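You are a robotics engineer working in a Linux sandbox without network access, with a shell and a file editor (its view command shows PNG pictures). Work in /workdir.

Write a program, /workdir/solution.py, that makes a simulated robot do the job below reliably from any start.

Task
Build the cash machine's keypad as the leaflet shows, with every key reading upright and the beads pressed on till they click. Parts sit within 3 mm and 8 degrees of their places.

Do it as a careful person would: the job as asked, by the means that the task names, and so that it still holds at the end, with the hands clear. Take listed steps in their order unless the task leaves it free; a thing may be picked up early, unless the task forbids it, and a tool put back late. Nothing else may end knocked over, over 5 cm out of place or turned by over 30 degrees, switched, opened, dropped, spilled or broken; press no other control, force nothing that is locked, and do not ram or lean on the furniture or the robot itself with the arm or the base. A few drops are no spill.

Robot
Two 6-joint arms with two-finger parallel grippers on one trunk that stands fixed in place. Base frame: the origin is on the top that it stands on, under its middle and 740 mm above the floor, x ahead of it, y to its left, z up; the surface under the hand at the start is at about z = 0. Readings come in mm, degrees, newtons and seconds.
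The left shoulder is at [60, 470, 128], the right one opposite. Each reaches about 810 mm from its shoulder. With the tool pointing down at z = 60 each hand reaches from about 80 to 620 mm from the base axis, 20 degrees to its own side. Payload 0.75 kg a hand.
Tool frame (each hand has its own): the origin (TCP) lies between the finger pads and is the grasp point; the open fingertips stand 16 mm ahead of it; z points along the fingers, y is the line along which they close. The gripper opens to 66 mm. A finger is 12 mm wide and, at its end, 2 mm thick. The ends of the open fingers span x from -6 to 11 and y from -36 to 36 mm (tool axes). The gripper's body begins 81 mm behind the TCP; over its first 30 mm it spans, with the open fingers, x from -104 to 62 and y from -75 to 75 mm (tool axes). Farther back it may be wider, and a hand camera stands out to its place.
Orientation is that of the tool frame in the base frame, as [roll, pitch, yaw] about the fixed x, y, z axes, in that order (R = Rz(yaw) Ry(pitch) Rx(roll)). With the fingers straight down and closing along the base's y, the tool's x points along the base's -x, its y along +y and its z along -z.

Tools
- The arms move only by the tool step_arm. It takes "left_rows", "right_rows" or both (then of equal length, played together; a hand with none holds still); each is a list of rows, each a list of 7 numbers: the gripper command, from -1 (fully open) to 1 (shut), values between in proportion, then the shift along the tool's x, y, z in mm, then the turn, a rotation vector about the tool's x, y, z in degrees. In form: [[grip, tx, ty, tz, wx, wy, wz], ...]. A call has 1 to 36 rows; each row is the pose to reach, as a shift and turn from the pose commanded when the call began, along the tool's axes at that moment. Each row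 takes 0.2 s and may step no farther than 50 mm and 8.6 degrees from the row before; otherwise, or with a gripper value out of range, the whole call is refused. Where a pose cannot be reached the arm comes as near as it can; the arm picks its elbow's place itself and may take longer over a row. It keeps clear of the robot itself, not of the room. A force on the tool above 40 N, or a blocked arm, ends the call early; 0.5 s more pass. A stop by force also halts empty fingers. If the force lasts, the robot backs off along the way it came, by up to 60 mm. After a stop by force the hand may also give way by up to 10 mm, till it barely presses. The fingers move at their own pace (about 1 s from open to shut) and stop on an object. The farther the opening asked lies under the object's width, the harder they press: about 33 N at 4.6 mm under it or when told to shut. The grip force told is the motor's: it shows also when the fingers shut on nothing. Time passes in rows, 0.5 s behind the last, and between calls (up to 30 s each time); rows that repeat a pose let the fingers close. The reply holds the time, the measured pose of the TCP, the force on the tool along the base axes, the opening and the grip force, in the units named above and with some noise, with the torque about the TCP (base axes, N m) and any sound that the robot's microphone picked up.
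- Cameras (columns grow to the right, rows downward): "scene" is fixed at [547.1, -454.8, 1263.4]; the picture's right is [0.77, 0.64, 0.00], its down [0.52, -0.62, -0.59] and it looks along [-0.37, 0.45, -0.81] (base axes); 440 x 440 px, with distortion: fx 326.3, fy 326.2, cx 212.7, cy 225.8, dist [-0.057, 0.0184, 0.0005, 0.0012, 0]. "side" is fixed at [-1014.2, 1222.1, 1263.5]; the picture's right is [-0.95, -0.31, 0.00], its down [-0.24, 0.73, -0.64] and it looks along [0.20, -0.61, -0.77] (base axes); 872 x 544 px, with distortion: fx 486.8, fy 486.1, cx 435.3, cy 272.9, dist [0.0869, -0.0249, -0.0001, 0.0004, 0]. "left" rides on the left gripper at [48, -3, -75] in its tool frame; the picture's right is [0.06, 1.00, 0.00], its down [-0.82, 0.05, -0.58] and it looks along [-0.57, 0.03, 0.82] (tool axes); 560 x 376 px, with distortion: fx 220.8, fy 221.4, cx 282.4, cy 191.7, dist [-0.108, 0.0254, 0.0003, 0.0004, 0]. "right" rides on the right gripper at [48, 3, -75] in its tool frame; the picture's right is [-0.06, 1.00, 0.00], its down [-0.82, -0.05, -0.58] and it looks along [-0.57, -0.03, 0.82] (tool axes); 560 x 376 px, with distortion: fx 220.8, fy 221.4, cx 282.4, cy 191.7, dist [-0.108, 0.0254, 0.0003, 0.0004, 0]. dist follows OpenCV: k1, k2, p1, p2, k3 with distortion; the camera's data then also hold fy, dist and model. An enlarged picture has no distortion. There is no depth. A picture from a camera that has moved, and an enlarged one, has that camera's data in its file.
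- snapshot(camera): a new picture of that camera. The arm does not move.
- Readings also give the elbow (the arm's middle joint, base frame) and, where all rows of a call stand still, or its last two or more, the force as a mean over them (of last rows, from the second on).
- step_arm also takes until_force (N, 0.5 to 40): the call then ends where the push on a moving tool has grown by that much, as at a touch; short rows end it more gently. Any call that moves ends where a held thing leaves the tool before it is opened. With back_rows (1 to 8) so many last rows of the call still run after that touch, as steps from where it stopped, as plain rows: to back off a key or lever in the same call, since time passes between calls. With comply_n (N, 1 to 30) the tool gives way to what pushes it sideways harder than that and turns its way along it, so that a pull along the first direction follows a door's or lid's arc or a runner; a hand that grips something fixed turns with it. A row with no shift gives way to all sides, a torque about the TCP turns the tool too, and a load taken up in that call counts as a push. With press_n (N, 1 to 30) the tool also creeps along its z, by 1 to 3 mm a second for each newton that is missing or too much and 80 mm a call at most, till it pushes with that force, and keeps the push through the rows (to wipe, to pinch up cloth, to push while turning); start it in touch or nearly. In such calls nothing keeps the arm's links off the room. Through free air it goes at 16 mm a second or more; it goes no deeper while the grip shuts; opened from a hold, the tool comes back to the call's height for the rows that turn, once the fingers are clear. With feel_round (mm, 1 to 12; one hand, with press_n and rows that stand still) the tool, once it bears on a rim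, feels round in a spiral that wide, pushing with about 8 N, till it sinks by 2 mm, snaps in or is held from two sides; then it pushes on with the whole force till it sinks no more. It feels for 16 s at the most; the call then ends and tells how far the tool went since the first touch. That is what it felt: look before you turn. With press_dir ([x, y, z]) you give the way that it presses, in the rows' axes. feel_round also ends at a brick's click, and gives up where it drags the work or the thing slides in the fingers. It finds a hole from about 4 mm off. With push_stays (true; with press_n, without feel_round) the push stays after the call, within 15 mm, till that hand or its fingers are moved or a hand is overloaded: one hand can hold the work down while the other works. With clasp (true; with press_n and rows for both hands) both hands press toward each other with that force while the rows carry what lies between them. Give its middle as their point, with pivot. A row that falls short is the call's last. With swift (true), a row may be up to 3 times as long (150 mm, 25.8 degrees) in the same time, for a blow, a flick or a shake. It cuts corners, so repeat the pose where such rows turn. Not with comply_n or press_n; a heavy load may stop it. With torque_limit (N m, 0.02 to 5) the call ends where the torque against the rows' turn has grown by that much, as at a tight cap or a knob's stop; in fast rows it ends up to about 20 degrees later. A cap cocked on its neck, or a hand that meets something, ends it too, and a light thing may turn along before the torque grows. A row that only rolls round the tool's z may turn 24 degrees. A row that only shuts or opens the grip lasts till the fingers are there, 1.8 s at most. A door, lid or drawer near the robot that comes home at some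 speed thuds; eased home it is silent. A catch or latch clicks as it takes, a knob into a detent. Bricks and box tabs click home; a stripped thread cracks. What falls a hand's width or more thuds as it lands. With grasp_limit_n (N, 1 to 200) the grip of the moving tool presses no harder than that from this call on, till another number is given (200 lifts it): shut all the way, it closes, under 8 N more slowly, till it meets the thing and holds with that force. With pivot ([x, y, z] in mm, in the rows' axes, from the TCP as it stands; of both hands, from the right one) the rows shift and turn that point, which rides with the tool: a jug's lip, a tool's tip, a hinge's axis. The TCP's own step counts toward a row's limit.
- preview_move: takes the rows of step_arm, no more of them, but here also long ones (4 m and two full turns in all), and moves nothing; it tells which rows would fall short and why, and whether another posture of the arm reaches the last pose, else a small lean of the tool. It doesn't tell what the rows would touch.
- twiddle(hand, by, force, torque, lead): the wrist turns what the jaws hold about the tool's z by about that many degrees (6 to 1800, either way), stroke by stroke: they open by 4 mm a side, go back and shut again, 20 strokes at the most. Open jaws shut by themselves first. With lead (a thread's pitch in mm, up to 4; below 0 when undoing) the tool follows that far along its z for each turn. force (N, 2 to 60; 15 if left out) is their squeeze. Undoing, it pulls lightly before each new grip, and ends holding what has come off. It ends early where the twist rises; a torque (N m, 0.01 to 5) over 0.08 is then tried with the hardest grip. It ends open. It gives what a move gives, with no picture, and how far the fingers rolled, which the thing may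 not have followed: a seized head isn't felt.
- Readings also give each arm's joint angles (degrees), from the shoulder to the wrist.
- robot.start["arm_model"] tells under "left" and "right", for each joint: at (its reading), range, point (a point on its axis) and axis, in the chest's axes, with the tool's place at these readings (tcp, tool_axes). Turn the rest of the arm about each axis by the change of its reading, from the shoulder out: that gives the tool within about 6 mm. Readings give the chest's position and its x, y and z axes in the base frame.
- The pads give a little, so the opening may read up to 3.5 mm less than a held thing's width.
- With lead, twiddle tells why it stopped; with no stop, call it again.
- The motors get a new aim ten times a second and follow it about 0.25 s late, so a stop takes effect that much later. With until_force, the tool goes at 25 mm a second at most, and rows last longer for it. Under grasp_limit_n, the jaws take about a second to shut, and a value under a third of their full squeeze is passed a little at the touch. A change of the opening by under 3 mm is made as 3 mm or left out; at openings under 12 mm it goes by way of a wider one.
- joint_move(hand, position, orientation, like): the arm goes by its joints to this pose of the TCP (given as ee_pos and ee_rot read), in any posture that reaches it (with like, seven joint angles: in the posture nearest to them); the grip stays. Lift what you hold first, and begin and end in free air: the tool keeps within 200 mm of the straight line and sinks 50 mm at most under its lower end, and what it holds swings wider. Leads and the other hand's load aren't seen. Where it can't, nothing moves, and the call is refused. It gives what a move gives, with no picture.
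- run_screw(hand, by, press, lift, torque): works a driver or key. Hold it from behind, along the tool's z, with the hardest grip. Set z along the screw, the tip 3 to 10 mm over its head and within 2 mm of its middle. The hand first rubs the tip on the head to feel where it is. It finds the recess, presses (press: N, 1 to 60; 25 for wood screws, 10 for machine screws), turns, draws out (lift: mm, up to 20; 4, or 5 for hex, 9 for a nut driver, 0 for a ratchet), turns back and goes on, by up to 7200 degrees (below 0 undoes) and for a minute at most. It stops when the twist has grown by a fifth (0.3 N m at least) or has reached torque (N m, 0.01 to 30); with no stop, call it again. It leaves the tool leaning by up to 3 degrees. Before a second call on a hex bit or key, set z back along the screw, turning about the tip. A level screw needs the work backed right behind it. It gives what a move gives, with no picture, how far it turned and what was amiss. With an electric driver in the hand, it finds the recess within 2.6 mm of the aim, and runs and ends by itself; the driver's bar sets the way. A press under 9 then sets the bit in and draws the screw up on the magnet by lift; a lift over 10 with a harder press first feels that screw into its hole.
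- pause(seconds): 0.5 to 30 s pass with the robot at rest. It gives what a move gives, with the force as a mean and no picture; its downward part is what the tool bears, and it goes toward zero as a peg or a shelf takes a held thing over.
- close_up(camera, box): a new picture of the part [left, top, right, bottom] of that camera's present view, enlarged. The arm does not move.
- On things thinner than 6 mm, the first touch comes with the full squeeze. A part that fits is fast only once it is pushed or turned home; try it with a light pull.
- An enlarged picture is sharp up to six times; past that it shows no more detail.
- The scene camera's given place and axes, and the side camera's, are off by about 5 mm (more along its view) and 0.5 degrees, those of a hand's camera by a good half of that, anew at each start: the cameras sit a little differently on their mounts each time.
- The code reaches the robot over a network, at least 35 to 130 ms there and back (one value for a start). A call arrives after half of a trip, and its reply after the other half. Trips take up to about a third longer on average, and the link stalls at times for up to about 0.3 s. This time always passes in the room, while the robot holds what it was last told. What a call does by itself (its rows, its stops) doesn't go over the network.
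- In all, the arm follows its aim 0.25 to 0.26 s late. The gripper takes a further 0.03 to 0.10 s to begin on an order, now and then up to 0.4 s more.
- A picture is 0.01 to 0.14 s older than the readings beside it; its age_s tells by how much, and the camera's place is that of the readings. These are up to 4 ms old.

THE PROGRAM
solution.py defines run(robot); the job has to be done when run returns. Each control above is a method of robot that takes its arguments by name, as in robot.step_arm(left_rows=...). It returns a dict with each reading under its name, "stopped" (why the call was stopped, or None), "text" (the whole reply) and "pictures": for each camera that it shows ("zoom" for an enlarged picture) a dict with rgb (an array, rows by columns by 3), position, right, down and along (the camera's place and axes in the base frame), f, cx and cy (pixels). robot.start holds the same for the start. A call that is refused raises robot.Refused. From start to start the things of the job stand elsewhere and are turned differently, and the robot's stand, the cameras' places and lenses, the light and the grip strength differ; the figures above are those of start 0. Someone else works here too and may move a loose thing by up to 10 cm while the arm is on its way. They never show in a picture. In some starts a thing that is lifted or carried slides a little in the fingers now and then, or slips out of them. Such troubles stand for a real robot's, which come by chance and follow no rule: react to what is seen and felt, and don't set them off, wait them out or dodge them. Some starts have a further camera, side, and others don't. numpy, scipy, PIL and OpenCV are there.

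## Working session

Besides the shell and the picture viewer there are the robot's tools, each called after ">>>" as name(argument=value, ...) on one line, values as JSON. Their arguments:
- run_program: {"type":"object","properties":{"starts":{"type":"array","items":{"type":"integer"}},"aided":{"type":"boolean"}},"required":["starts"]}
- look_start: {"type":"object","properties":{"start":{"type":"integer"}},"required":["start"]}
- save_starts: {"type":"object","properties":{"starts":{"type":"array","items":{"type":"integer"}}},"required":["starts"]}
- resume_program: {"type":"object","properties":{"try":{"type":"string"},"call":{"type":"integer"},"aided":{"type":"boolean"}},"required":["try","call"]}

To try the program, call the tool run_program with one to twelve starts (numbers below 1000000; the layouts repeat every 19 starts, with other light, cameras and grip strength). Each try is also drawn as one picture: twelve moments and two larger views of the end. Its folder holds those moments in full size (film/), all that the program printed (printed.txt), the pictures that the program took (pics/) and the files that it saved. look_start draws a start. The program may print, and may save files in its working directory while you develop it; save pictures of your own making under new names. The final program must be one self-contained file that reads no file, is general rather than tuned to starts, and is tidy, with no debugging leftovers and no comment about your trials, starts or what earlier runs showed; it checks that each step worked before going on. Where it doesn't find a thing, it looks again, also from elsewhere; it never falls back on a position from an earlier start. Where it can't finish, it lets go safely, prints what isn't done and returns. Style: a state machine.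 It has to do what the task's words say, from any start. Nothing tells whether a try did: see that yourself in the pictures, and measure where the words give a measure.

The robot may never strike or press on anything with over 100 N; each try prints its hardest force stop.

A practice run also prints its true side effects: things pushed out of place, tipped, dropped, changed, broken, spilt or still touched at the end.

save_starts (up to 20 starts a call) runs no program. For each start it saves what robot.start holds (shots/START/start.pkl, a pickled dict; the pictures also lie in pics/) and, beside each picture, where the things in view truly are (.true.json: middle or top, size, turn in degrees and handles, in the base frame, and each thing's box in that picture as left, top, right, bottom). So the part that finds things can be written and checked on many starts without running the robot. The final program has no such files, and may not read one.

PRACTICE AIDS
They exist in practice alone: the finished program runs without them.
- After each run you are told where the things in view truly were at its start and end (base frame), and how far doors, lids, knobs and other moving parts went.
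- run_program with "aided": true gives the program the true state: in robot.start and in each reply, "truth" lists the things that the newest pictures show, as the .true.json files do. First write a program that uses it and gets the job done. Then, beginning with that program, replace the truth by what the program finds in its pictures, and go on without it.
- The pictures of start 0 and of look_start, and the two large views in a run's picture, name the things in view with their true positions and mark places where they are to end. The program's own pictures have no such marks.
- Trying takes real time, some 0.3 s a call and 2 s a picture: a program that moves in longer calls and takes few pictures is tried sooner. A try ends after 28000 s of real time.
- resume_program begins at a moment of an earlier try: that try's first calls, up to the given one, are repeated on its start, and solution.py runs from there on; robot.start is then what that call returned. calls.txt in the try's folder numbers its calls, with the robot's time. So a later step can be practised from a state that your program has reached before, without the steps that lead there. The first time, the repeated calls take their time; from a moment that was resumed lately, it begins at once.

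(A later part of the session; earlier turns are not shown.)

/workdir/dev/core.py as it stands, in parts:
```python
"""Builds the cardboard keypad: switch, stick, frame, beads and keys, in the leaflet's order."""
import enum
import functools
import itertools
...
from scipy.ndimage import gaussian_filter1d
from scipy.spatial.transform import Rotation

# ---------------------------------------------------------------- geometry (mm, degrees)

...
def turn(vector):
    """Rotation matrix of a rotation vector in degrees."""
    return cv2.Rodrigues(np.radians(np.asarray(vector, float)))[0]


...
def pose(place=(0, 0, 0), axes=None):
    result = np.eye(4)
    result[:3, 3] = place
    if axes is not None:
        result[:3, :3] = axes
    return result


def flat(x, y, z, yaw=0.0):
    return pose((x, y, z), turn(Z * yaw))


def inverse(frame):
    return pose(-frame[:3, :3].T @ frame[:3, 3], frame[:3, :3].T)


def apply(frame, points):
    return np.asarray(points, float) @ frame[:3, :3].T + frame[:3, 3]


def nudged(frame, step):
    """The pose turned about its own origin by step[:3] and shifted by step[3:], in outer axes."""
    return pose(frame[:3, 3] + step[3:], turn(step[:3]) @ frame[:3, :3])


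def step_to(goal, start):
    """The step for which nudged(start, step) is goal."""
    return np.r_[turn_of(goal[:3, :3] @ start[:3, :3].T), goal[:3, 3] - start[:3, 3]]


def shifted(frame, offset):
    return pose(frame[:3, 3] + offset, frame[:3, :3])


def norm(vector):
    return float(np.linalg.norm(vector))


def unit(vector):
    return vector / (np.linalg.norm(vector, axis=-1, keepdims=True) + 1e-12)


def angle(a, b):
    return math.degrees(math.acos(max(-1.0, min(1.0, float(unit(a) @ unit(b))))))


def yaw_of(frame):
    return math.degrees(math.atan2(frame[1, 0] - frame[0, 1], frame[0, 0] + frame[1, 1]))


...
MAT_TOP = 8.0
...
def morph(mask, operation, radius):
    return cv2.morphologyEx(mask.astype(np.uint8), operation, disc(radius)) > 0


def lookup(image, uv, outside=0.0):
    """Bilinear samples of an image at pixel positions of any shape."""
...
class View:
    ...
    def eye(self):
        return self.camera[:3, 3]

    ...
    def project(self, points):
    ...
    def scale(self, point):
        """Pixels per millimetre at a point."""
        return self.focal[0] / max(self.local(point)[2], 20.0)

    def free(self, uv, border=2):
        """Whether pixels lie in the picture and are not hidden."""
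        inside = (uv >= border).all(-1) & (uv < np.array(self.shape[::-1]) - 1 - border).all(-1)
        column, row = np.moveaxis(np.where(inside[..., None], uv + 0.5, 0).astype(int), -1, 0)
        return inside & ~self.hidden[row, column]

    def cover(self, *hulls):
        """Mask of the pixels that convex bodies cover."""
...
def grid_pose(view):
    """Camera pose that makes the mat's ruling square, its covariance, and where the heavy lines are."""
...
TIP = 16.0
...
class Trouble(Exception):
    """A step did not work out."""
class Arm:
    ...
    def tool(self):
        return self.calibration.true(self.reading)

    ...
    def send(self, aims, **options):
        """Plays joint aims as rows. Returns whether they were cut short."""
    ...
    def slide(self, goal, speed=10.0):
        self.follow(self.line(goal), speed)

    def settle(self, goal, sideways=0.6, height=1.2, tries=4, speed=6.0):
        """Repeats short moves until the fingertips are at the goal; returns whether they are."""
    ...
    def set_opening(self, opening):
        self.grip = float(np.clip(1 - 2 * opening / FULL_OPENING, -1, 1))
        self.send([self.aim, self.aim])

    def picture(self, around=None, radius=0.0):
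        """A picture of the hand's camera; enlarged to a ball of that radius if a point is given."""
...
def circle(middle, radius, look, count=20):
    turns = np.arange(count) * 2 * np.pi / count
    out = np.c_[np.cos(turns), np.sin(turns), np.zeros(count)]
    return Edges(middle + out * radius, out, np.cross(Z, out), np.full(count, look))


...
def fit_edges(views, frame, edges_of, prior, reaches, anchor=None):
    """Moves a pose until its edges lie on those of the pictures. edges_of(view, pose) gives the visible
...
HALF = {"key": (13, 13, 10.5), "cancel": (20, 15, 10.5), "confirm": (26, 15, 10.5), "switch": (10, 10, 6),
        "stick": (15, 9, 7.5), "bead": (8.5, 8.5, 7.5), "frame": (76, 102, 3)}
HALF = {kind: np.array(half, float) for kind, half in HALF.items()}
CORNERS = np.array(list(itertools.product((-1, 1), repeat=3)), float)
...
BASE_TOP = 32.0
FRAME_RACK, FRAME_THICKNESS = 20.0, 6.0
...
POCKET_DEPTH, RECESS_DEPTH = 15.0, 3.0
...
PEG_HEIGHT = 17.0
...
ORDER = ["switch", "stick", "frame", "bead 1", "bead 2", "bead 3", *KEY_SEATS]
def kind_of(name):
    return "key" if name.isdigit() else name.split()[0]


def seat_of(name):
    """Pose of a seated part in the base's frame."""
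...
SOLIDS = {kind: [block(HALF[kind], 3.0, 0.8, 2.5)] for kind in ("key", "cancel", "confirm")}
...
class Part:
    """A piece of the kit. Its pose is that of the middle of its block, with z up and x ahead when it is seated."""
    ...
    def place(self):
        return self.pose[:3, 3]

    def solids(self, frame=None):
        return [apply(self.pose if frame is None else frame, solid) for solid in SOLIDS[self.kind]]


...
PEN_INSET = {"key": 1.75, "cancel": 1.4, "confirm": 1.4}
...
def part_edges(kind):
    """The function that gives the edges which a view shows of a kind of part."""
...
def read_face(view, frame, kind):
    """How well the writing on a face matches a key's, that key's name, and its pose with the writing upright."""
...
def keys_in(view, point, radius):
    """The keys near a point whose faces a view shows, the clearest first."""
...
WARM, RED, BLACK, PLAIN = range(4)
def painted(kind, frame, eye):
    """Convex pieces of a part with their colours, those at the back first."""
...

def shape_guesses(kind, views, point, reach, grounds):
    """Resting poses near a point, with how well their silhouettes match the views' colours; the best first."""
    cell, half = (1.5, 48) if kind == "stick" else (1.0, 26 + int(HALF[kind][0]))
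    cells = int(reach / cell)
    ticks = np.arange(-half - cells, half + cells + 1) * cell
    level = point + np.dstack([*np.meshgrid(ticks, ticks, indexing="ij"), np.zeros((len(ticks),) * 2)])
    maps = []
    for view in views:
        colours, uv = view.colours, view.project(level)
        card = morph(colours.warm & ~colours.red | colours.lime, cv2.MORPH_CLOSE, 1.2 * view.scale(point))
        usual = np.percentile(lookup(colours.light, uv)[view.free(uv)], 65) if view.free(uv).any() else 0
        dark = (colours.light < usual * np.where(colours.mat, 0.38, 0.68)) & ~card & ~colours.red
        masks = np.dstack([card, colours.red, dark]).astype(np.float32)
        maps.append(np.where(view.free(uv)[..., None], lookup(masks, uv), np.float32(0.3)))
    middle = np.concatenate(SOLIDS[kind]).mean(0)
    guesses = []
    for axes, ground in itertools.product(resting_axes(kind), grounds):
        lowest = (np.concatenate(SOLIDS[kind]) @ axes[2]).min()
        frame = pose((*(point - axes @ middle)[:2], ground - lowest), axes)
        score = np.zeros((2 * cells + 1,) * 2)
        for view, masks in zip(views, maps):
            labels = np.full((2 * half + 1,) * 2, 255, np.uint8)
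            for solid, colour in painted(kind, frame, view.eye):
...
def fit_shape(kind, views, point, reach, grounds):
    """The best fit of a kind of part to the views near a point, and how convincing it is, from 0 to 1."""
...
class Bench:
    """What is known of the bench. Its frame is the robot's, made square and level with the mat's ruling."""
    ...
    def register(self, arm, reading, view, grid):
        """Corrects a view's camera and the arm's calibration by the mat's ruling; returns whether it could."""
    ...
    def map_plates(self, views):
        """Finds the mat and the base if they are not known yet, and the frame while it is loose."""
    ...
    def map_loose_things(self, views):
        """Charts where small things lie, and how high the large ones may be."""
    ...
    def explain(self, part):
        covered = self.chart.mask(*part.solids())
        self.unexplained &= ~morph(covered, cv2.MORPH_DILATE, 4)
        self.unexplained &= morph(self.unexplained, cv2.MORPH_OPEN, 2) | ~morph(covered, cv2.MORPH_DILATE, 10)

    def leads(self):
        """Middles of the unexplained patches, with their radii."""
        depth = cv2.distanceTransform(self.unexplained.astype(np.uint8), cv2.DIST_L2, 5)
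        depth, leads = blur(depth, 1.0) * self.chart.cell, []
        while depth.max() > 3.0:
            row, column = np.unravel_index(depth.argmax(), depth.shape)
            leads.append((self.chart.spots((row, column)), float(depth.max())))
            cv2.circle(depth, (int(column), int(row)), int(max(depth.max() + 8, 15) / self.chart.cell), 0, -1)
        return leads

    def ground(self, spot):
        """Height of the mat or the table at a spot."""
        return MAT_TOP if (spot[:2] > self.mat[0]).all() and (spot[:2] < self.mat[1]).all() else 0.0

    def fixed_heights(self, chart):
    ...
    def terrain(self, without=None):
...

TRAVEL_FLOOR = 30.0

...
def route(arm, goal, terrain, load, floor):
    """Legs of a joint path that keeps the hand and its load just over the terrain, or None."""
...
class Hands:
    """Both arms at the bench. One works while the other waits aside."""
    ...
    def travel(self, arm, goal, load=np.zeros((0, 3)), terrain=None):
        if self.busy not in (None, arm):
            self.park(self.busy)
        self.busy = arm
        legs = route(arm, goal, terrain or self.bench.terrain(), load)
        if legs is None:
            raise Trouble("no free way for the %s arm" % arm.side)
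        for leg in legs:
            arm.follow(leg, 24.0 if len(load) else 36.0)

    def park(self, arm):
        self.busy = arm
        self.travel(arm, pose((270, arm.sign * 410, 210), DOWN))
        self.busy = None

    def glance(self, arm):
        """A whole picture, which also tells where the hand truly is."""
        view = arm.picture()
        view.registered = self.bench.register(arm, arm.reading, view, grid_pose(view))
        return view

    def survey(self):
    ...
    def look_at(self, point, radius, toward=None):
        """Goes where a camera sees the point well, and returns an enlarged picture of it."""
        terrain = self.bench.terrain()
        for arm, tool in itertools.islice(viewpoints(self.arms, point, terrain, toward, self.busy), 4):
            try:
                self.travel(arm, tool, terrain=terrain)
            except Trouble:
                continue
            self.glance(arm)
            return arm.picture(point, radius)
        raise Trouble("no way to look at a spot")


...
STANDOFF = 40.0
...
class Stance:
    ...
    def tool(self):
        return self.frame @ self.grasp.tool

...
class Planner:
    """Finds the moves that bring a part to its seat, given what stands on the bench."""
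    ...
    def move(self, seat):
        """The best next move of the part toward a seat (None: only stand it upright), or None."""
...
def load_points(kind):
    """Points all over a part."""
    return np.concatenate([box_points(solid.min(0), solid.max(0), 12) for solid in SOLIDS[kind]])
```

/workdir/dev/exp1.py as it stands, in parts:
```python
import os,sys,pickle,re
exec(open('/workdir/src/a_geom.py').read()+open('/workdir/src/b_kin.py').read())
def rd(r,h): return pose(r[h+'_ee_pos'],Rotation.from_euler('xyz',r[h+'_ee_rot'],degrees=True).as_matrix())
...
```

```bash
cd /workdir; python3 - <<'P'
s=open('src/g_find.py').read()
a=s.index('def shape_guesses'); b=s.index('    middle = np.concatenate(SOLIDS[kind]).mean(0)')
s=s[:a]+'''def paints(view, point):
    """Masks of card, red and dark in a view, as they show near a point."""
    colours = view.colours
    card = morph(colours.warm & ~colours.red | colours.lime, cv2.MORPH_CLOSE, 1.2 * view.scale(point))
    around = view.cover(point + CORNERS * (40, 40, 0)) & ~view.hidden
    usual = np.percentile(colours.light[around], 65) if around.any() else 0
    dark = (colours.light < usual * np.where(colours.mat, 0.38, 0.68)) & ~card & ~colours.red
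    return np.dstack([card, colours.red, dark]).astype(np.float32)


def colour_match(view, kind, frame):
    """The share of a part's silhouette that has the colours it should have."""
    masks, labels = paints(view, frame[:3, 3]), np.full(view.shape, PLAIN)
    for solid, colour in painted(kind, frame, view.eye):
        labels[view.cover(apply(frame, solid))] = colour
    rows, columns = np.nonzero((labels != PLAIN) & ~view.hidden)
    return float(masks[rows, columns, labels[rows, columns]].mean()) if len(rows) else 0.0


def shape_guesses(kind, views, point, reach, grounds):
    """Resting poses near a point, with how well their silhouettes match the views' colours; the best first."""
    cell, half = (1.5, 48) if kind == "stick" else (1.0, 26 + int(HALF[kind][0]))
    cells = int(reach / cell)
    ticks = np.arange(-half - cells, half + cells + 1) * cell
    level = point + np.dstack([*np.meshgrid(ticks, ticks, indexing="ij"), np.zeros((len(ticks),) * 2)])
    maps = [np.where(view.free(uv)[..., None], lookup(paints(view, point), uv), np.float32(0.3))
            for view in views for uv in [view.project(level)]]
'''+s[b:]
s=s.rstrip()+'''


def refit(views, kind, frame, prior):
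    """Fit of a part that should be close to a pose, or None if the last view does not show it there."""
    best = None
    for start in (0 * X, 4 * X, -4 * X, 4 * Y, -4 * Y):
        fit = fit_edges(views, shifted(frame, start), part_edges(kind), prior, (3, 2, 1.2, 0.8, 0.5), frame)
        if best is None or fit.support > best.support:
            best = fit
        if best.support > 0.85:
            break
    shown = kind == "frame" or colour_match(views[-1], kind, best.pose) > 0.45
    log('   refit', kind, best.support, best.seen, shown, step_to(best.pose, frame))  #dbg
    show(views[-1], kind, best.pose)  #dbg
    return best if shown and best.support > 0.55 and best.seen > 0.3 else None


def at_rest(views, kind, frame, levels):
    """A fitted pose, made exactly level and set on its ground if it nearly is so."""
    if kind == "bead":
        side = unit(np.cross(Z, frame[:3, 2]) + 1e-6 * Y)
        frame = pose(frame[:3, 3], np.c_[np.cross(side, frame[:3, 2]), side, frame[:3, 2]])
    up = frame[:3, np.abs(frame[2, :3]).argmax()]
    up = up * np.sign(up[2])
    if angle(up, Z) > (12 if kind == "bead" else 6):
        return frame
    level = pose(frame[:3, 3], turn(unit(np.cross(up, Z)) * angle(up, Z)) @ frame[:3, :3])
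    lowest = apply(level, np.concatenate(SOLIDS[kind]))[:, 2].min()
    drop = min((ground - lowest for ground in levels), key=abs)
    if abs(drop) > 3:
        return frame
    sight = frame[:3, 3] - views[-1].eye
    level = shifted(level, sight * drop / sight[2])
    return fit_edges(views, level, part_edges(kind), (0.02, 0.02, 3, 2, 2, 0.02), (1.0, 0.6)).pose
'''
open('src/g_find.py','w').write(s)

s=open('src/j_hands.py').read()
s=s.replace('''        legs = route(arm, goal, terrain or self.bench.terrain(), load)
''','''        floor = UNKNOWN_FLOOR if self.bench.base is None else TRAVEL_FLOOR
        legs = route(arm, goal, terrain or self.bench.terrain(), load, floor)
''')
s=s.replace('''        """Goes where a camera sees the point well, and returns an enlarged picture of it."""''','''        """Goes where a camera sees the point well; returns a whole picture and an enlarged one."""''')
s=s.replace('''            self.glance(arm)
            return arm.picture(point, radius)
''','''            return self.glance(arm), arm.picture(point, radius)
''')
s=s.replace('''        view.registered = self.bench.register(arm, arm.reading, view, grid_pose(view))
        return view
''','''        before = arm.tool  #dbg
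        view.registered = self.bench.register(arm, arm.reading, view, grid_pose(view))
        log('   glance', arm.side, view.registered, step_to(arm.tool, before), arm.q.round())  #dbg
        return view
''')
open('src/j_hands.py','w').write(s)
s=open('src/i_plan.py').read()
s=s.replace("TRAVEL_FLOOR = 30.0","TRAVEL_FLOOR, UNKNOWN_FLOOR = 30.0, 130.0")
open('src/i_plan.py','w').write(s)
s=open('src/h_bench.py').read()
s=s.replace('''    def leads(self):''','''    def carve(self, view):
        """Clears the unexplained cells through which a view shows bare mat or table."""
        cells = np.argwhere(self.unexplained)
        spots = self.chart.spots(cells)
        points = np.c_[spots, self.ground(spots) + 5]
        uv, colours = view.project(points), view.colours
        bare = morph((colours.mat | colours.grey) & ~paints(view, points.mean(0)).any(-1) & (colours.light < 250),
                     cv2.MORPH_OPEN, 2) if len(cells) else view.hidden
        near = np.linalg.norm(points - view.eye, axis=1) < 1.4 * view.eye[2]
        self.unexplained[tuple(cells[near & view.free(uv) & (lookup(bare.astype(np.float32), uv) > 0.5)].T)] = False

    def leads(self):''')
s=s.replace('''        """Height of the mat or the table at a spot."""
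        return MAT_TOP if (spot[:2] > self.mat[0]).all() and (spot[:2] < self.mat[1]).all() else 0.0
''','''        """Height of the mat or the table at a spot, or at several."""
        return MAT_TOP * ((spot[..., :2] > self.mat[0]) & (spot[..., :2] < self.mat[1])).all(-1)
''')
open('src/h_bench.py','w').write(s)
P
cat > src/l_scout.py <<'P'

# ---------------------------------------------------------------- learning what lies where

KIT = {"key": 9, "cancel": 1, "confirm": 1, "switch": 1, "stick": 1, "bead": 3, "frame": 1}
CONVINCING = 0.42


class Scout:
    """Keeps the bench's list of parts true to what the cameras show."""

    def __init__(self, hands, bench):
        self.hands, self.bench = hands, bench

    def missing(self):
        return [kind for kind, count in KIT.items() if sum(part.kind == kind for part in self.bench.parts) < count]

    def survey(self):
        """Charts the bench anew; returns whether the mat and the base are known."""
        views = self.hands.survey()
        self.bench.map_plates([view for view in views if view.registered] or views)
        if self.bench.base is None:
            return False
        self.bench.map_loose_things(views)
        return True

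    def inspect_leads(self):
        """Looks closely at each unexplained patch until no part is missing."""
        visited = []
        while set(self.missing()) - {"frame"}:
            leads = [spot for spot, _ in self.bench.leads() if all(norm(spot - other) > 22 for other in visited)]
            if not leads:
                return
            busy = self.hands.busy
            here = busy.tool[:2, 3] if busy else np.zeros(2)
            spot = min(leads, key=lambda spot: norm(spot - here) + 300 * bool(busy and busy.sign * spot[1] < -20))
            visited.append(spot)
            self.identify(np.r_[spot, self.bench.ground(spot) + 10], (0, MAT_TOP), True)

    def add(self, part):
        """Enters a part that was seen, in place of what was known of it."""
        for other in self.bench.parts:
            if other.seated and (other.kind == part.kind and norm(other.place - part.place) < 8 or other.name == part.name):
                return
        self.bench.parts = [other for other in self.bench.parts if other.seated or not (
            part.name and other.name == part.name or other.kind == part.kind and norm(other.place - part.place) < 14)]
        self.bench.parts.append(part)
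        self.bench.explain(part)
        log('  found', part.kind, part.name, part.place, 'yaw', yaw_of(part.pose), 'tilt', angle(part.pose[:3, 2], Z))  #dbg

    def identify(self, point, levels, charted=False):
        """Looks at a spot from up to three sides and enters the part that lies there; returns whether there is one."""
        log(' identify', point)  #dbg
        wides, closes, toward = [], [], None
        for _ in range(3):
            try:
                wide, close = self.hands.look_at(point, 45, toward)
            except Trouble:
                return False
            wides.append(wide)
            closes.append(close)
            keys = keys_in(close, point, 38)
            for key in keys:
                key.pose = at_rest([close], key.kind, key.pose, levels)
                self.add(key)
            if any(norm((key.place - point)[:2]) < HALF[key.kind][0] + 8 for key in keys):
                return True
            if charted:
                self.bench.carve(wide)
                if all(norm(spot - point[:2]) > 18 for spot, _ in self.bench.leads()):
                    return False
            if len(closes) > 1 and (part := self._by_shape(wides, closes, point, levels)):
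                self.add(part)
                return True
            toward = unit(turn(Z * 120 * len(closes)) @ unit((closes[0].eye - point) * (1, 1, 0)) + 1.2 * Z)
        return False

    def _by_shape(self, wides, closes, point, levels):
        options = []
        for kind, pair in itertools.product(set(self.missing()) - {"frame"}, itertools.combinations(range(len(closes)), 2)):
            views = [(wides if kind == "stick" else closes)[index] for index in pair]
            merit, fit = fit_shape(kind, views, point, 45 if kind == "stick" else 20, levels)
            if merit > CONVINCING and all(norm(fit.pose[:3, 3] - part.place) > 15 for part in self.bench.parts):
                options.append((merit, kind, fit.pose, views))
        log('   shapes', [(kind, round(merit, 2)) for merit, kind, _, _ in options])  #dbg
        if not options:
            return None
        _, kind, frame, views = max(options, key=lambda option: option[0])
        show(views[-1], kind, frame)  #dbg
        part = Part(kind, at_rest(views, kind, frame, levels), None if kind in ("key", "bead") else kind)
        if kind in PEN_INSET:
            self._find_face(part, closes)
        return part

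    def _find_face(self, part, views):
        """Turns the pose of a key whose face was not read so that its face is at the right end."""
        ends = [part.pose, part.pose @ pose(axes=turn(X * 180))]

        def facing(view, end):
            return float(unit(view.eye - part.place) @ end[:3, 2])

        for end in ends:
            if abs(end[2, 2]) < 0.7 and max(facing(view, end) for view in views) < 0.55:
                with contextlib.suppress(Trouble):
                    views = views + [self.hands.look_at(part.place, 35, unit(end[:3, 2] + 0.9 * Z))[1]]
            for view in views:
                if facing(view, end) > 0.35 and (fit := refit([view], part.kind, end, (3, 3, 4, 2, 2, 2))):
                    score, name, frame = read_face(view, fit.pose, part.kind)
                    log('   face', name, score, facing(view, end))  #dbg
                    if score > 0.62:
                        part.pose, part.name = pose(part.place, frame[:3, :3]), name
                        return
        part.pose = min(ends, key=lambda end: max(facing(view, end) for view in views))
P
cat > src/m_job.py <<'P'

# ---------------------------------------------------------------- the job

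ENTRY = {"switch": RECESS_DEPTH, "stick": RECESS_DEPTH, "frame": PEG_HEIGHT, "bead": PEG_HEIGHT - FRAME_THICKNESS}
LEVELS = (0, MAT_TOP)


class State(enum.Enum):
    SURVEY, CHOOSE, PICK, STAGE, SEAT, CHECK, RECOVER, END = range(8)


class Job:
    """The state machine. Each state's method does one step, checks it, and names the next state."""

    def __init__(self, robot):
        self.bench = Bench()
        self.hands = Hands(robot, self.bench)
        self.scout = Scout(self.hands, self.bench)
        self.attempts = collections.Counter()
        self.step = self.part = self.move = self.in_hand = None

    def run(self, state=State.SURVEY):
        while state is not State.END:
            checkpoint(self, state)  #dbg
            try:
                state = getattr(self, state.name.lower())()
            except Trouble as trouble:
                log('TROUBLE', trouble)  #dbg
                state = State.RECOVER
        if self.hands.busy:
            self.hands.park(self.hands.busy)

    @property
    def arm(self):
        return self.move.pick.arm

    def allowed(self, what, limit):
        self.attempts[what] += 1
        return self.attempts[what] <= limit

    def survey(self):
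        if not self.allowed(("survey", self.step), 3):
            return State.END
        if not self.scout.survey():
            return State.SURVEY
        self.scout.inspect_leads()
        return State.CHOOSE

    def choose(self):
        seated = {part.name for part in self.bench.parts if part.seated}
        self.step = next((name for name in ORDER if name not in seated), None)
        if self.step is None or not self.allowed(self.step, 12):
            return State.END
        kind, seat = kind_of(self.step), self.bench.base @ seat_of(self.step)
        loose = [part for part in self.bench.parts if part.kind == kind and not part.seated]
        parts = [part for part in loose if part.name == self.step or kind == "bead"]
        if not parts:
            parts, seat = [part for part in loose if part.name is None], None
        moves = [(move, part) for part in parts if (move := Planner(self.hands.arms, self.bench, part).move(seat))]
        if not moves:
            log('NO MOVE', self.step, len(parts))  #dbg
            return State.SURVEY
        self.move, self.part = min(moves, key=lambda option: option[0].cost)
        log(' move', self.step, self.arm.side, 'final' if self.move.final else self.move.put.frame[:3, 3], 'cost', self.move.cost, 'lean', self.move.pick.grasp.lean, angle(self.move.pick.tool[:3, 2], -Z), 'gaps', self.move.pick.gap, self.move.put.gap)  #dbg
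        return State.PICK

    def pick(self):
        arm, part, stance = self.arm, self.part, self.move.pick
        arm.set_opening(stance.opening)
        self.hands.travel(arm, stance.tool @ pose(-Z * STANDOFF))
        views = [self.hands.glance(arm), arm.picture(part.place, HALF[part.kind][0] + 22)]
        fit = refit(views if part.kind in ("frame", "stick") else views[1:], part.kind, stance.frame, (3, 3, 5, 4, 4, 1.5))
        if fit is None:
            self.bench.parts.remove(part)
            if part.kind != "frame":
                self.scout.identify(part.place, LEVELS)
            return State.CHOOSE
        frame = fit.pose if part.kind == "bead" else at_rest(views[1:], part.kind, fit.pose, LEVELS)
        change = step_to(frame, stance.frame)
        part.pose = stance.frame = frame
        if norm(change[3:]) > 5 or norm(change[:3]) > 8:
            return State.CHOOSE
        arm.settle(stance.tool @ pose(-Z * 16), 1.5, 3, 2, 10)
        ok = arm.settle(stance.tool, 1.0, 1.0, 3)
        log('   at grasp', ok, step_to(arm.tool, stance.tool))  #dbg
        self.in_hand = inverse(arm.tool) @ frame
        arm.set_opening(0)
        log('   shut', arm.opening, stance.grasp.width)  #dbg
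        if not -4 < arm.opening - stance.grasp.width < 2:
            raise Trouble("the fingers did not close on the %s" % part.kind)
        self.centre_in_hand()
        arm.slide(shifted(arm.tool, 22 * Z), 8)
        self.look_in_hand(arm.picture(self.held[:3, 3], HALF[part.kind][0] + 15))
        return State.SEAT if self.move.final else State.STAGE

    @property
    def held(self):
        return self.arm.tool @ self.in_hand

    def centre_in_hand(self):
        """Sets the part's pose in the hand as the fingers have squared and centred it."""
        grasp = self.move.pick.grasp.tool
        slip = step_to(self.in_hand @ grasp @ pose(Z * TIP), pose(Z * TIP)) * (0, 1, 0, 1, 0, 1)
        self.in_hand = nudged(pose(Z * TIP), slip) @ pose(-Z * TIP) @ inverse(grasp)

    def look_in_hand(self, *views):
        """Measures how the part sits in the fingers."""
        axes = np.kron(np.eye(2), self.arm.tool[:3, :3])
        spreads = np.array([1.0, 4, 1.0, 2.5, 0.8, 2.0])
        masks = [view.hidden for view in views]
        if self.part.kind != "frame":
            for view in views:
                view.hidden = np.zeros(view.shape, bool)
        fit = refit(views, self.part.kind, self.held, axes @ np.diag(spreads ** 2) @ axes.T)
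        if fit is None:
            raise Trouble("the %s is not in the hand as it should be" % self.part.kind)
        self.in_hand = inverse(self.arm.tool) @ fit.pose
        log('   in hand', step_to(self.in_hand @ self.move.pick.grasp.tool, np.eye(4)))  #dbg
        for view, mask in zip(views, masks):
            view.hidden = mask

    def carry(self, frame):
        load = apply(self.in_hand, load_points(self.part.kind))
        self.hands.travel(self.arm, frame @ inverse(self.in_hand), load, self.bench.terrain(without=self.part))

    def let_go(self):
        arm = self.arm
        self.part.pose, self.in_hand = self.held, None
        arm.set_opening(self.move.put.opening)
        log('   opened', arm.opening)  #dbg
        arm.slide(arm.tool @ pose(-Z * STANDOFF), 8)

    def stage(self):
        arm, part, frame = self.arm, self.part, self.move.put.frame
        self.carry(shifted(frame, 20 * Z))
        self.hands.glance(arm)
        self.look_in_hand(arm.picture(self.held[:3, 3], HALF[part.kind][0] + 15))
        arm.settle(shifted(frame, 0.5 * Z) @ inverse(self.in_hand), 4.0, 1.0, 3)
        self.let_go()
        if frame[2, 2] > 0.8:
            part.pose = flat(*part.place[:2], MAT_TOP + HALF[part.kind][2], yaw_of(part.pose))
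        if part.kind == "key" and part.name is None:
            self.bench.parts.remove(part)
            self.scout.identify(part.place, LEVELS)
        return State.CHOOSE

    def find_seat(self, views):
        """The seat's pose as the views show it, from the edges of the frame or the base."""
        frame = self.bench.part("frame")
        framed = frame is not None and frame.seated
        plate = frame.pose if framed else self.bench.base
        screens = [solid for part in self.bench.parts if part.seated and part is not frame and part.place[2] > BASE_TOP
                   for solid in part.solids()] + self.part.solids(self.held if self.in_hand is not None else None)
        masks = [view.hidden for view in views]
        for view in views:
            view.hidden = view.hidden | morph(view.cover(*screens), cv2.MORPH_DILATE, 0.5 * view.scale(plate[:3, 3]))
        fit = fit_edges(views, plate, frame_edges if framed else base_edges, (0.1, 0.1, 0.4, 1.5, 1.5, 0.5), (2.5, 1.5, 0.8, 0.5))
        log('   plate', fit.support, fit.seen, step_to(fit.pose, plate))  #dbg
        show(views[-1], 'frame' if framed else 'base', fit.pose)  #dbg
        for view, mask in zip(views, masks):
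            view.hidden = mask
        seen = fit.pose if fit.support > 0.5 and fit.seen > 0.1 else plate
        if kind_of(self.step) == "bead":
            return self.bench.base @ seat_of(self.step)
        return seen @ (inverse(seat_of("frame")) if framed else np.eye(4)) @ seat_of(self.step)

    def seat(self):
        arm, part = self.arm, self.part
        entry = ENTRY.get(part.kind, FRAME_THICKNESS)
        hover = Z * (entry + 5)
        self.carry(shifted(self.bench.base @ seat_of(self.step), hover + 4 * Z))
        for attempt in range(4):
            for look in range(4):
                views = [self.hands.glance(arm), arm.picture(self.held[:3, 3], HALF[part.kind][0] + 22)]
                self.look_in_hand(*(views if part.kind in ("frame", "stick") else views[1:]))
                seat = self.find_seat(views)
                miss = step_to(shifted(seat, hover), self.held)
                log('   miss', miss)  #dbg
                if look and norm(miss[3:5]) < 0.8:
                    break
                ok = arm.settle(shifted(seat, hover) @ inverse(self.in_hand), 0.4, 2.5)
                log('   settled', ok, step_to(shifted(seat, hover), self.held))  #dbg
            push = 3.0 if part.kind in ("switch", "stick", "bead") else -0.5
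            arm.slide(shifted(seat, -push * Z) @ inverse(self.in_hand), 4)
            miss = step_to(seat, self.held)
            log('   down', miss, arm.force, arm.text if 'click' in arm.text else '')  #dbg
            self.look_in_hand(arm.picture(self.held[:3, 3], HALF[part.kind][0] + 22))  #dbg
            log('   down seen', step_to(seat, self.held))  #dbg
            if part.kind == "bead":
                arm.send([arm.aim] * 25, press_n=25)
                log('   press', step_to(seat, self.held), arm.text)  #dbg
                self.look_in_hand(arm.picture(self.held[:3, 3], HALF[part.kind][0] + 22))  #dbg
                log('   pressed seen', step_to(seat, self.held))  #dbg
                break
            if -miss[5] < entry / 2:
                break
            arm.slide(shifted(seat, hover) @ inverse(self.in_hand), 4)
        self.let_go()
        return State.CHECK

    def check(self):
        arm, part = self.arm, self.part
        views = [self.hands.glance(arm), arm.picture(part.place, HALF[part.kind][0] + 22)]
        seat = self.find_seat(views)
        fit = refit(views if part.kind in ("frame", "stick") else views[1:], part.kind, seat, (3, 3, 3, 2, 2, 2))
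        log('CHECK', self.step, None if fit is None else step_to(fit.pose, seat))  #dbg
        part.pose = flat(*fit.pose[:2, 3], seat[2, 3], yaw_of(fit.pose)) if fit and part.kind == "frame" else seat
        part.name, part.seated = self.step, True
        return State.CHOOSE

    def recover(self):
        return State.END


def run(robot):
    Job(robot).run()
P
python3 - <<'P'
s=open('/workdir/src/a_geom.py').read()
s=s.replace("import enum\n","import collections\nimport contextlib\nimport enum\n")
s=s.replace("from scipy.spatial.transform import Rotation\n","from scipy.spatial.transform import Rotation\nfrom devlog import log, show, checkpoint  #dbg\n")
open('/workdir/src/a_geom.py','w').write(s)
P
cat > dev/devlog.py <<'P'
import numpy as np,cv2,pickle,os,time
class D: on=False; f=None; calls=0; t=0; pic=0; n=0
def fmt(a):
    if isinstance(a,np.ndarray): return '['+' '.join('%.1f'%v for v in a.ravel())+']'
    return '%.2f'%a if isinstance(a,(float,np.floating)) else str(a)
def log(*a):
    if D.f: print(*map(fmt,a),file=D.f,flush=True)
def show(view,kind,frame):
    if not D.f: return
    import core
    e=(core.base_edges if kind=='base' else core.part_edges(kind))(view,frame); im=view.rgb.astype(np.uint8).copy()
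    for u in view.project(core.apply(frame,e.points)):
        if np.abs(u).max()<3000: cv2.circle(im,(int(u[0]*16),int(u[1]*16)),16,(0,60,255),-1,cv2.LINE_AA,4)
    D.n+=1; os.makedirs('dbg',exist_ok=True); cv2.imwrite('dbg/%03d.jpg'%D.n,im[...,::-1]); log('      pic',D.n,'call',D.calls)
class Wrap:
    def __init__(s,r): s.r=r; s.start=r.start; s.Refused=r.Refused
    def __getattr__(s,n):
        def f(**k):
            D.calls+=1; r=getattr(s.r,n)(**k); D.t=r.get('time',D.t)
            if r.get('stopped'): log('   STOPPED',r['stopped'])
            snd=[l for l in r['text'].split('\n') if 'sound' in l.lower() or 'heard' in l.lower()]
            if snd: log('   SOUND',snd)
            return r
        return f
    def __getstate__(s): return {'x':1}
    def __setstate__(s,d): pass
def checkpoint(job,state):
    if not D.f: return
    log('==',state.name,job.step,'call',D.calls,'t',round(D.t),'cpu',round(time.process_time()))
    os.makedirs('ck',exist_ok=True)
    import gzip
    with gzip.open('ck/%d.pkl'%D.calls,'wb',1) as f: pickle.dump((job,state,D.calls),f)
P
cat > dev/runner.py <<'P'
import os,sys,pickle,gzip,traceback,json,shutil
def run(robot,resume=None):
    from devlog import D,Wrap,log
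    import core
    D.f=open('log.txt','w'); w=Wrap(robot)
    try:
        if resume:
            job,state,D.calls=pickle.load(gzip.open('/workdir/runs/%s/ck/%d.pkl'%resume))
            job.hands.robot=w
            for a in job.hands.arms: a.robot=w
            job.run(state)
        else: core.Job(w).run()
    except Exception: traceback.print_exc(file=D.f); traceback.print_exc()
    log('END calls',D.calls,'t',D.t)
P
cat > solution.py <<'P'
import sys
sys.path.insert(0,'/workdir/dev')
from runner import run
P
sh dev/build.sh; cd dev; python3 -c "import core"; python3 -m pyflakes core.py 2>/dev/null | head; grep -n "preview\|snapshot" ../runs/015_start2/calls.txt | head -3
```

```text
3:3 6.7 s preview_move
4:4 6.7 s preview_move
5:5 6.8 s preview_move
```

>>> run_program(starts=[0,16,6])

```text
start 0: the program ran to its end; ended at 1102 s after 800 calls; force stops 0; side effects: none; picture: runs/016_start0/film.png
truly, at the start (base frame, mm): push switch middle [336.0, 220.0, 16.0], turned -101.0 degrees; spring stick middle [425.0, 252.0, 23.0], turned -102.0 degrees; key frame middle [350.0, -215.0, 23.0], turned -90.0 degrees; number one key middle [205.0, 401.0, 19.0], turned 33.0 degrees; number two key middle [103.0, 18.0, 11.0], turned -165.0 degrees; number three key middle [172.0, 67.0, 19.0], turned 1.0 degrees; number four key middle [458.0, 322.0, 15.0], turned 127.0 degrees; number five key middle [229.0, -210.0, 19.0], turned 42.0 degrees; number six key middle [142.0, 141.0, 13.0], turned 78.0 degrees; number seven key middle [94.0, -117.0, 11.0], turned -172.0 degrees; number eight key middle [331.0, 387.0, 19.0], turned -135.0 degrees; number nine key middle [399.0, 56.0, 19.0], turned 159.0 degrees; cancel key middle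 [418.0, 418.0, 19.0], turned 44.0 degrees; confirm key middle [169.0, -251.0, 19.0], turned 87.0 degrees; red bead middle [406.0, 205.0, 16.0], turned 13.0 degrees; red bead middle [410.0, 0.0, 16.0], turned 53.0 degrees
truly, at the end (base frame, mm): push switch middle [248.0, -16.0, 22.0], turned -180.0 degrees; spring stick middle [279.0, -17.0, 22.0], turned -90.0 degrees; key frame middle [280.0, 40.0, 35.0], turned -90.0 degrees; number one key middle [318.0, 106.0, 43.0], turned -90.0 degrees; number two key middle [318.0, 68.0, 43.0], turned -90.0 degrees; number three key middle [319.0, 30.0, 43.0], turned -90.0 degrees; number four key middle [281.0, 106.0, 43.0], turned -90.0 degrees; number five key middle [281.0, 68.0, 43.0], turned -90.0 degrees; number six key middle [281.0, 30.0, 43.0], turned -90.0 degrees; number seven key middle [242.0, 106.0, 43.0], turned -90.0 degrees; number eight key middle [242.0, 68.0, 43.0], turned -90.0 degrees; number nine key middle [242.0, 30.0, 43.0], turned -90.0 degrees; cancel key middle [312.0, -15.0, 41.0], turned -90.0 degrees; confirm key middle [255.0, -17.0, 41.0], turned -90.0 degrees; red bead middle [343.0, 130.0, 46.0], turned -69.0 degrees; red bead middle [219.0, 130.0, 46.0], turned 54.0 degrees

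start 16: the program ran to its end; ended at 379 s after 245 calls; force stops 0; side effects: kp switch is still touched; picture: runs/016_start16/film.png
truly, at the start (base frame, mm): push switch middle [358.0, 78.0, 16.0], turned 46.0 degrees; spring stick middle [447.0, 54.0, 16.0], turned 12.0 degrees; key frame middle [350.0, -365.0, 23.0], turned -90.0 degrees; number one key middle [308.0, 295.0, 11.0], turned 94.0 degrees; number two key middle [97.0, -212.0, 11.0], turned 75.0 degrees; number three key middle [435.0, 140.0, 19.0], turned -89.0 degrees; number four key middle [380.0, 125.0, 19.0], turned 46.0 degrees; number five key middle [173.0, -398.0, 19.0], turned 119.0 degrees; number six key middle [365.0, 271.0, 19.0], turned -23.0 degrees; number seven key middle [120.0, -312.0, 11.0], turned 88.0 degrees; number eight key middle [352.0, 213.0, 19.0], turned -153.0 degrees; number nine key middle [291.0, 108.0, 19.0], turned 165.0 degrees; cancel key middle [455.0, 242.0, 16.0], turned -61.0 degrees; confirm key middle [229.0, -376.0, 19.0], turned -23.0 degrees; red bead middle [427.0, -119.0, 16.0], turned 138.0 degrees; red bead middle [297.0, -240.0, 16.0], turned -92.0 degrees
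truly, at the end (base frame, mm): push switch middle [265.0, -412.0, 193.0], turned 0.0 degrees; spring stick middle [447.0, 54.0, 16.0], turned 12.0 degrees; key frame middle [350.0, -365.0, 23.0], turned -90.0 degrees; number one key middle [308.0, 295.0, 11.0], turned 94.0 degrees; number two key middle [97.0, -212.0, 11.0], turned 75.0 degrees; number three key middle [435.0, 140.0, 19.0], turned -89.0 degrees; number four key middle [380.0, 125.0, 19.0], turned 46.0 degrees; number five key middle [173.0, -398.0, 19.0], turned 119.0 degrees; number six key middle [365.0, 271.0, 19.0], turned -23.0 degrees; number seven key middle [120.0, -312.0, 11.0], turned 88.0 degrees; number eight key middle [352.0, 213.0, 19.0], turned -153.0 degrees; number nine key middle [291.0, 108.0, 19.0], turned 165.0 degrees; cancel key middle [455.0, 242.0, 16.0], turned -61.0 degrees; confirm key middle [229.0, -376.0, 19.0], turned -23.0 degrees; red bead middle [427.0, -119.0, 16.0], turned 138.0 degrees; red bead middle [297.0, -240.0, 16.0], turned -92.0 degrees

start 6: the program ran to its end; ended at 187 s after 141 calls; force stops 0; side effects: kp switch is still touched; picture: runs/016_start6/film.png
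truly, at the start (base frame, mm): push switch middle [359.0, 163.0, 16.0], turned -92.0 degrees; spring stick middle [357.0, 215.0, 16.0], turned -90.0 degrees; key frame middle [350.0, -265.0, 23.0], turned -90.0 degrees; number one key middle [287.0, 374.0, 19.0], turned -84.0 degrees; number two key middle [154.0, -227.0, 15.0], turned -90.0 degrees; number three key middle [228.0, 391.0, 16.0], turned 155.0 degrees; number four key middle [151.0, 150.0, 15.0], turned -161.0 degrees; number five key middle [233.0, -278.0, 19.0], turned -60.0 degrees; number six key middle [149.0, 215.0, 14.0], turned -38.0 degrees; number seven key middle [122.0, -129.0, 11.0], turned -148.0 degrees; number eight key middle [364.0, 394.0, 15.0], turned 110.0 degrees; number nine key middle [290.0, 155.0, 19.0], turned -76.0 degrees; cancel key middle [438.0, 353.0, 19.0], turned 101.0 degrees; confirm key middle [190.0, -362.0, 19.0], turned -140.0 degrees; red bead middle [441.0, 187.0, 16.0], turned 173.0 degrees; red bead middle [444.0, -8.0, 16.0], turned -30.0 degrees
truly, at the end (base frame, mm): push switch middle [264.0, 411.0, 195.0], turned 180.0 degrees; spring stick middle [357.0, 215.0, 16.0], turned -90.0 degrees; key frame middle [350.0, -265.0, 23.0], turned -90.0 degrees; number one key middle [287.0, 374.0, 19.0], turned -84.0 degrees; number two key middle [154.0, -227.0, 15.0], turned -90.0 degrees; number three key middle [228.0, 391.0, 16.0], turned 155.0 degrees; number four key middle [151.0, 150.0, 15.0], turned -161.0 degrees; number five key middle [233.0, -278.0, 19.0], turned -60.0 degrees; number six key middle [149.0, 215.0, 14.0], turned -38.0 degrees; number seven key middle [122.0, -129.0, 11.0], turned -148.0 degrees; number eight key middle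 [364.0, 394.0, 15.0], turned 110.0 degrees; number nine key middle [290.0, 155.0, 19.0], turned -76.0 degrees; cancel key middle [438.0, 353.0, 19.0], turned 101.0 degrees; confirm key middle [190.0, -362.0, 19.0], turned -140.0 degrees; red bead middle [441.0, 187.0, 16.0], turned 173.0 degrees; red bead middle [444.0, -8.0, 16.0], turned -30.0 degrees
```

```bash
cd /workdir; grep -v "glance\|  pic " runs/016_start0/log.txt | sed -n '/== CHOOSE/,$p' | head -150 | cut -c1-600
```

```text
== CHOOSE None call 137 t 198 cpu 34
NO MOVE switch 0
== SURVEY switch call 137 t 198 cpu 34
 identify [78.0 -44.0 10.0]
  found key 7 [79.0 -45.7 10.5] yaw -72.20 tilt 0.00
 identify [342.0 224.0 18.0]
   shapes [('switch', np.float64(0.55))]
  found switch switch [340.3 222.1 14.0] yaw 78.97 tilt 0.00
== CHOOSE switch call 183 t 262 cpu 40
 move switch left final cost 5.31 lean 0.00 0.00 gaps 7 5
== PICK switch call 183 t 262 cpu 41
   refit switch 0.87 1.00 True [-4.3 -0.5 0.1 0.1 -0.6 -0.7]
   at grasp True [-0.1 0.1 0.2 0.5 0.0 0.1]
   shut 18.90 20.00
   refit switch 1.00 1.00 True [-0.2 -0.0 0.0 0.1 0.2 -0.8]
   in hand [0.0 0.1 -0.0 -0.2 -0.0 0.9]
== SEAT switch call 193 t 276 cpu 41
   refit switch 0.89 1.00 True [0.2 -4.5 0.1 -0.4 0.0 0.7]
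   in hand [-0.2 -4.4 -0.2 1.5 -0.1 0.2]
   plate 0.94 0.28 [0.0 -0.0 -0.1 -0.1 -0.1 0.2]
   miss [-0.4 4.7 -0.2 -1.4 -1.1 -4.5]
   settled True [-0.0 -0.0 -0.1 0.0 -0.3 -0.4]
   refit switch 0.94 1.00 True [0.1 -0.1 -0.0 -0.0 0.0 -0.0]
   in hand [-0.3 -4.6 -0.2 1.6 -0.1 0.3]
   plate 0.95 0.27 [-0.0 -0.1 -0.0 -0.1 0.1 0.1]
   miss [-0.2 0.1 -0.0 -0.0 -0.2 -0.1]
   down [0.1 -0.1 -0.0 -0.1 0.8 -1.3] [5.7 -11.2 6.5] 
   refit switch 0.96 1.00 True [0.4 0.8 0.1 -0.2 0.1 0.2]
   in hand [-0.7 -3.7 -0.3 1.5 -0.2 0.1]
   down seen [-0.3 -0.9 -0.1 0.1 0.8 -1.5]
   opened 30.00
== CHECK switch call 207 t 294 cpu 42
   plate 0.97 0.37 [0.0 -0.0 0.0 -0.0 -0.2 0.1]
   refit switch 0.82 1.00 True [6.9 -0.3 0.3 0.5 0.5 -3.9]
CHECK switch [6.9 -0.3 0.3 0.5 0.5 -3.9]
== CHOOSE switch call 209 t 294 cpu 42
 move stick left [429.7 271.8 15.5] cost 43.60 lean 30.00 12.25 gaps 7 7
== PICK stick call 209 t 294 cpu 43
   refit stick 0.98 0.75 True [-0.9 -0.4 0.3 0.2 0.0 1.3]
   at grasp True [0.1 -0.3 -0.1 0.5 0.5 -0.4]
   shut 17.00 18
   refit stick 1.00 0.47 True [0.3 0.7 0.1 0.3 -0.1 -1.3]
   in hand [0.2 -1.0 -0.1 -0.0 -0.0 0.9]
== STAGE stick call 221 t 316 cpu 43
   refit stick 1.00 0.46 True [0.0 -0.7 0.0 -0.0 -0.0 0.1]
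   in hand [0.2 -0.3 -0.1 -0.1 -0.0 0.8]
   opened 32.20
== CHOOSE stick call 229 t 328 cpu 44
 move stick left final cost 2.00 lean 0.00 0.00 gaps 7 5
== PICK stick call 229 t 328 cpu 44
   refit stick 0.99 0.79 True [-0.1 0.3 0.0 1.2 -0.6 0.3]
   at grasp True [-0.0 -0.3 -0.1 -0.3 0.4 0.9]
   shut 17.00 18
   refit stick 1.00 0.55 True [0.0 -0.3 0.2 0.8 0.1 0.1]
   in hand [0.0 -0.1 -0.2 1.0 -0.0 0.9]
== SEAT stick call 239 t 341 cpu 44
   refit stick 0.97 0.83 True [-0.3 0.1 0.1 0.0 -0.0 0.0]
   in hand [-0.2 -0.2 -0.3 1.1 -0.1 0.8]
   plate 0.87 0.26 [-0.0 -0.1 -0.0 0.3 -0.4 -0.2]
   miss [-0.2 -0.0 0.0 -2.1 -3.2 -1.2]
   settled False [-0.1 0.1 -0.1 0.4 -0.4 0.5]
   refit stick 0.97 0.83 True [0.2 -0.1 -0.0 -0.0 0.0 -0.0]
   in hand [-0.0 -0.1 -0.3 1.0 -0.0 0.9]
   plate 0.86 0.26 [-0.0 0.3 -0.5 1.7 0.1 0.0]
   miss [-0.6 -0.1 -0.0 0.4 -0.3 0.4]
   down [-0.1 -0.3 0.1 0.1 0.8 0.4] [1.8 -2.9 0.1] 
   refit stick 0.96 0.64 True [1.4 0.1 0.0 -0.8 0.2 -0.1]
   in hand [1.4 -0.3 -0.3 0.2 0.1 0.9]
   down seen [-1.4 -0.4 0.1 0.9 0.6 0.5]
   opened 28.10
== CHECK stick call 254 t 360 cpu 45
   plate 0.93 0.36 [0.3 0.4 -0.5 1.4 0.1 0.6]
   refit stick 0.96 0.79 True [-0.1 -0.1 -0.2 -0.5 -0.6 0.1]
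CHECK stick [-0.1 -0.1 -0.2 -0.5 -0.6 0.1]
== CHOOSE stick call 256 t 360 cpu 45
 move frame right final cost 1.97 lean 0.00 0.21 gaps 7 7
== PICK frame call 256 t 360 cpu 46
   refit frame 0.88 0.58 True [-0.2 0.1 -0.1 0.1 -0.0 0.8]
   at grasp True [0.2 -0.0 -0.0 -0.1 0.1 0.7]
   shut 47.40 48.80
   refit frame 0.79 0.48 True [0.0 0.0 0.1 -0.0 0.3 0.1]
   in hand [0.0 -0.1 -0.1 0.2 -0.0 0.6]
== SEAT frame call 268 t 384 cpu 46
   refit frame 0.84 0.48 True [0.5 -0.1 0.0 -0.0 -0.0 0.1]
   in hand [-0.0 0.4 -0.1 0.0 -0.0 0.6]
   plate 0.07 0.08 [0.0 0.0 -0.0 -0.1 0.0 -0.0]
   miss [0.2 0.1 0.1 -0.0 2.1 3.0]
   settled True [0.1 0.1 -0.2 0.2 -0.3 -0.8]
   refit frame 0.85 0.48 True [0.1 0.0 -0.0 -0.0 0.0 0.0]
   in hand [0.0 0.5 -0.1 0.0 -0.0 0.6]
   plate 0.36 0.45 [-0.1 -0.0 0.1 -0.3 0.7 0.7]
   miss [0.0 0.1 -0.1 0.3 -0.3 -0.7]
   down [0.1 0.1 -0.1 -0.5 -0.8 -0.8] [6.6 15.3 0.9] 
   refit frame 0.88 0.48 True [-0.0 0.0 -0.0 -0.0 0.0 0.0]
   in hand [0.0 0.5 -0.1 0.0 -0.0 0.6]
   down seen [0.1 0.0 -0.0 -0.5 -0.8 -0.8]
   opened 62.50
== CHECK frame call 280 t 400 cpu 47
   plate 0.00 0.00 [0.0 0.0 0.0 0.0 0.0 0.0]
   refit frame 0.92 0.62 True [0.1 0.0 0.1 0.4 1.0 0.3]
CHECK frame [0.1 0.0 0.1 0.4 1.0 0.3]
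== CHOOSE frame call 282 t 400 cpu 48
 move bead 1 left final cost 2.00 lean 0.00 0.00 gaps 7 5
== PICK bead 1 call 282 t 400 cpu 52
   refit bead 0.91 1.00 True [-0.4 0.9 -0.3 -0.1 0.0 0.0]
   at grasp True [0.1 0.1 0.1 -0.3 0.7 -0.1]
   shut 15.50 17
   refit bead 0.93 1.00 True [0.3 0.1 -0.0 -0.3 -0.1 1.2]
   in hand [-0.3 -0.0 0.0 0.1 -0.2 -1.3]
== SEAT bead 1 call 293 t 422 cpu 52
   refit bead 0.71 1.00 True [1.4 -0.5 0.1 0.1 -0.3 -0.8]
   in hand [-0.8 1.3 -0.1 -0.6 -0.2 -0.5]
   plate 0.87 0.21 [-0.1 -0.0 0.1 0.3 -0.1 0.2]
   miss [-1.5 1.1 -0.6 -1.3 -0.7 -3.3]
   settled False [-0.2 0.2 0.0 -0.4 -0.3 -0.2]
   refit bead 0.74 1.00 True [0.9 -0.6 0.2 0.1 0.0 0.1]
   in hand [-1.4 2.2 -0.2 -0.7 -0.3 -0.6]
   plate 0.88 0.20 [-0.1 -0.1 -0.0 0.1 0.1 0.5]
   miss [-1.1 0.8 -0.2 -0.1 -0.5 -0.1]
   down [0.1 0.3 -0.3 -0.2 1.0 -1.0] [2.5 -1.2 5.1] 
   refit bead 0.85 1.00 True [-1.3 0.6 0.2 -0.0 0.3 0.5]
   in hand [-0.9 0.9 -0.4 -0.2 -0.2 -1.1]
   down seen [1.4 -0.2 -0.4 -0.2 0.7 -1.6]
   SOUND ['heard: snap']
   press [2.8 0.6 -0.3 -0.5 3.5 3.8] time: 443.3
left_ee_pos: [342.4, 126.7, 55.3]
left_ee_rot: [-177.9, 4.8, 89.0]
left_ft_force: [-6.3, 9.3, 29.4]
left_mean force: [-6.82, 9.13, 28.25]
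left_wrist_torque: [0.66, 0.19, -0.06]
left_gripper_width: 14.8
left_grasp_force: 32.6
left_joint angles: [48.4, 21.8, 0.0, 93.9, 5.4, 62.3, -45.2]
left_elbow: [171.1, 345.0, 383.8]
right_ee_pos: [267.5, -410.3, 207.3]
right_ee_rot: [176.3, 0.4, 179.9]
right_ft_force: [0.1, 0.1, -0.1]
right_mean force: [0.06, -0.06, -0.16]
right_wrist_torque: [-0.08, -0.02, 0.01]
right_gripper_width: 62.5
right_grasp_force: 0.1
right_joint angles: [12.7, -28.0, 0.0, 120.7, 3.6, 86.1, 12.6]
right_elbow: [-26.0, -488.9, 421.2]
left joints allow a turn about the tool's z of: [130.0, -220.0]
chest position: [-0.1, -0.2, 128.0]
chest axes: [[1.0, 0.0, 0.0003], [0.0, 1.0, 0.0001], [-0.0003, -0.0001, 1.0]]
   refit bead 0.91 1.00 True [4.8 0.2 0.0 -0.0 2.2 3.3]
   in hand [-0.6 5.7 -0.4 0.7 -0.2 -4.5]
   pressed seen [-2.0 0.3 -0.2 -0.5 1.3 0.5]
   opened 27.00
```

```bash
cd /workdir; tail -12 runs/016_start16/log.txt; tail -12 runs/016_start6/log.txt
```

```text
   at grasp False [0.4 0.0 -0.1 -0.6 0.2 1.7]
   shut 18.70 20.00
   refit switch 0.97 1.00 True [-0.1 -0.2 -0.1 0.7 0.6 -0.7]
      pic 7 call 237
   in hand [0.3 0.1 -0.0 -0.2 -0.0 2.7]
== SEAT switch call 237 t 363 cpu 47
   glance right False [0.0 0.0 0.0 0.0 0.0 0.0] [64.0 20.0 100.0 -9.0 77.0 159.0]
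   refit switch 0.98 1.00 False [-0.5 -0.2 0.1 0.0 0.0 -0.0]
      pic 8 call 243
TROUBLE the switch is not in the hand as it should be
== RECOVER switch call 243 t 373 cpu 47
END calls 245 t 379.30
      pic 8 call 135
   in hand [-0.1 0.0 0.2 -1.3 0.0 1.5]
   plate 0.90 0.34 [-0.0 -0.0 0.1 0.1 -0.3 0.2]
      pic 9 call 135
   miss [-0.6 0.2 0.2 -1.1 -0.3 -2.4]
   settled True [0.0 0.2 -0.0 -0.2 0.0 0.3]
   glance left False [0.0 0.0 0.0 0.0 0.0 0.0] [-69.0 50.0 45.0 -2.0 87.0 -161.0]
   refit switch 0.90 1.00 False [-0.1 0.0 0.1 -0.0 -0.0 0.0]
      pic 10 call 139
TROUBLE the switch is not in the hand as it should be
== RECOVER switch call 139 t 181 cpu 25
END calls 141 t 187.10
```

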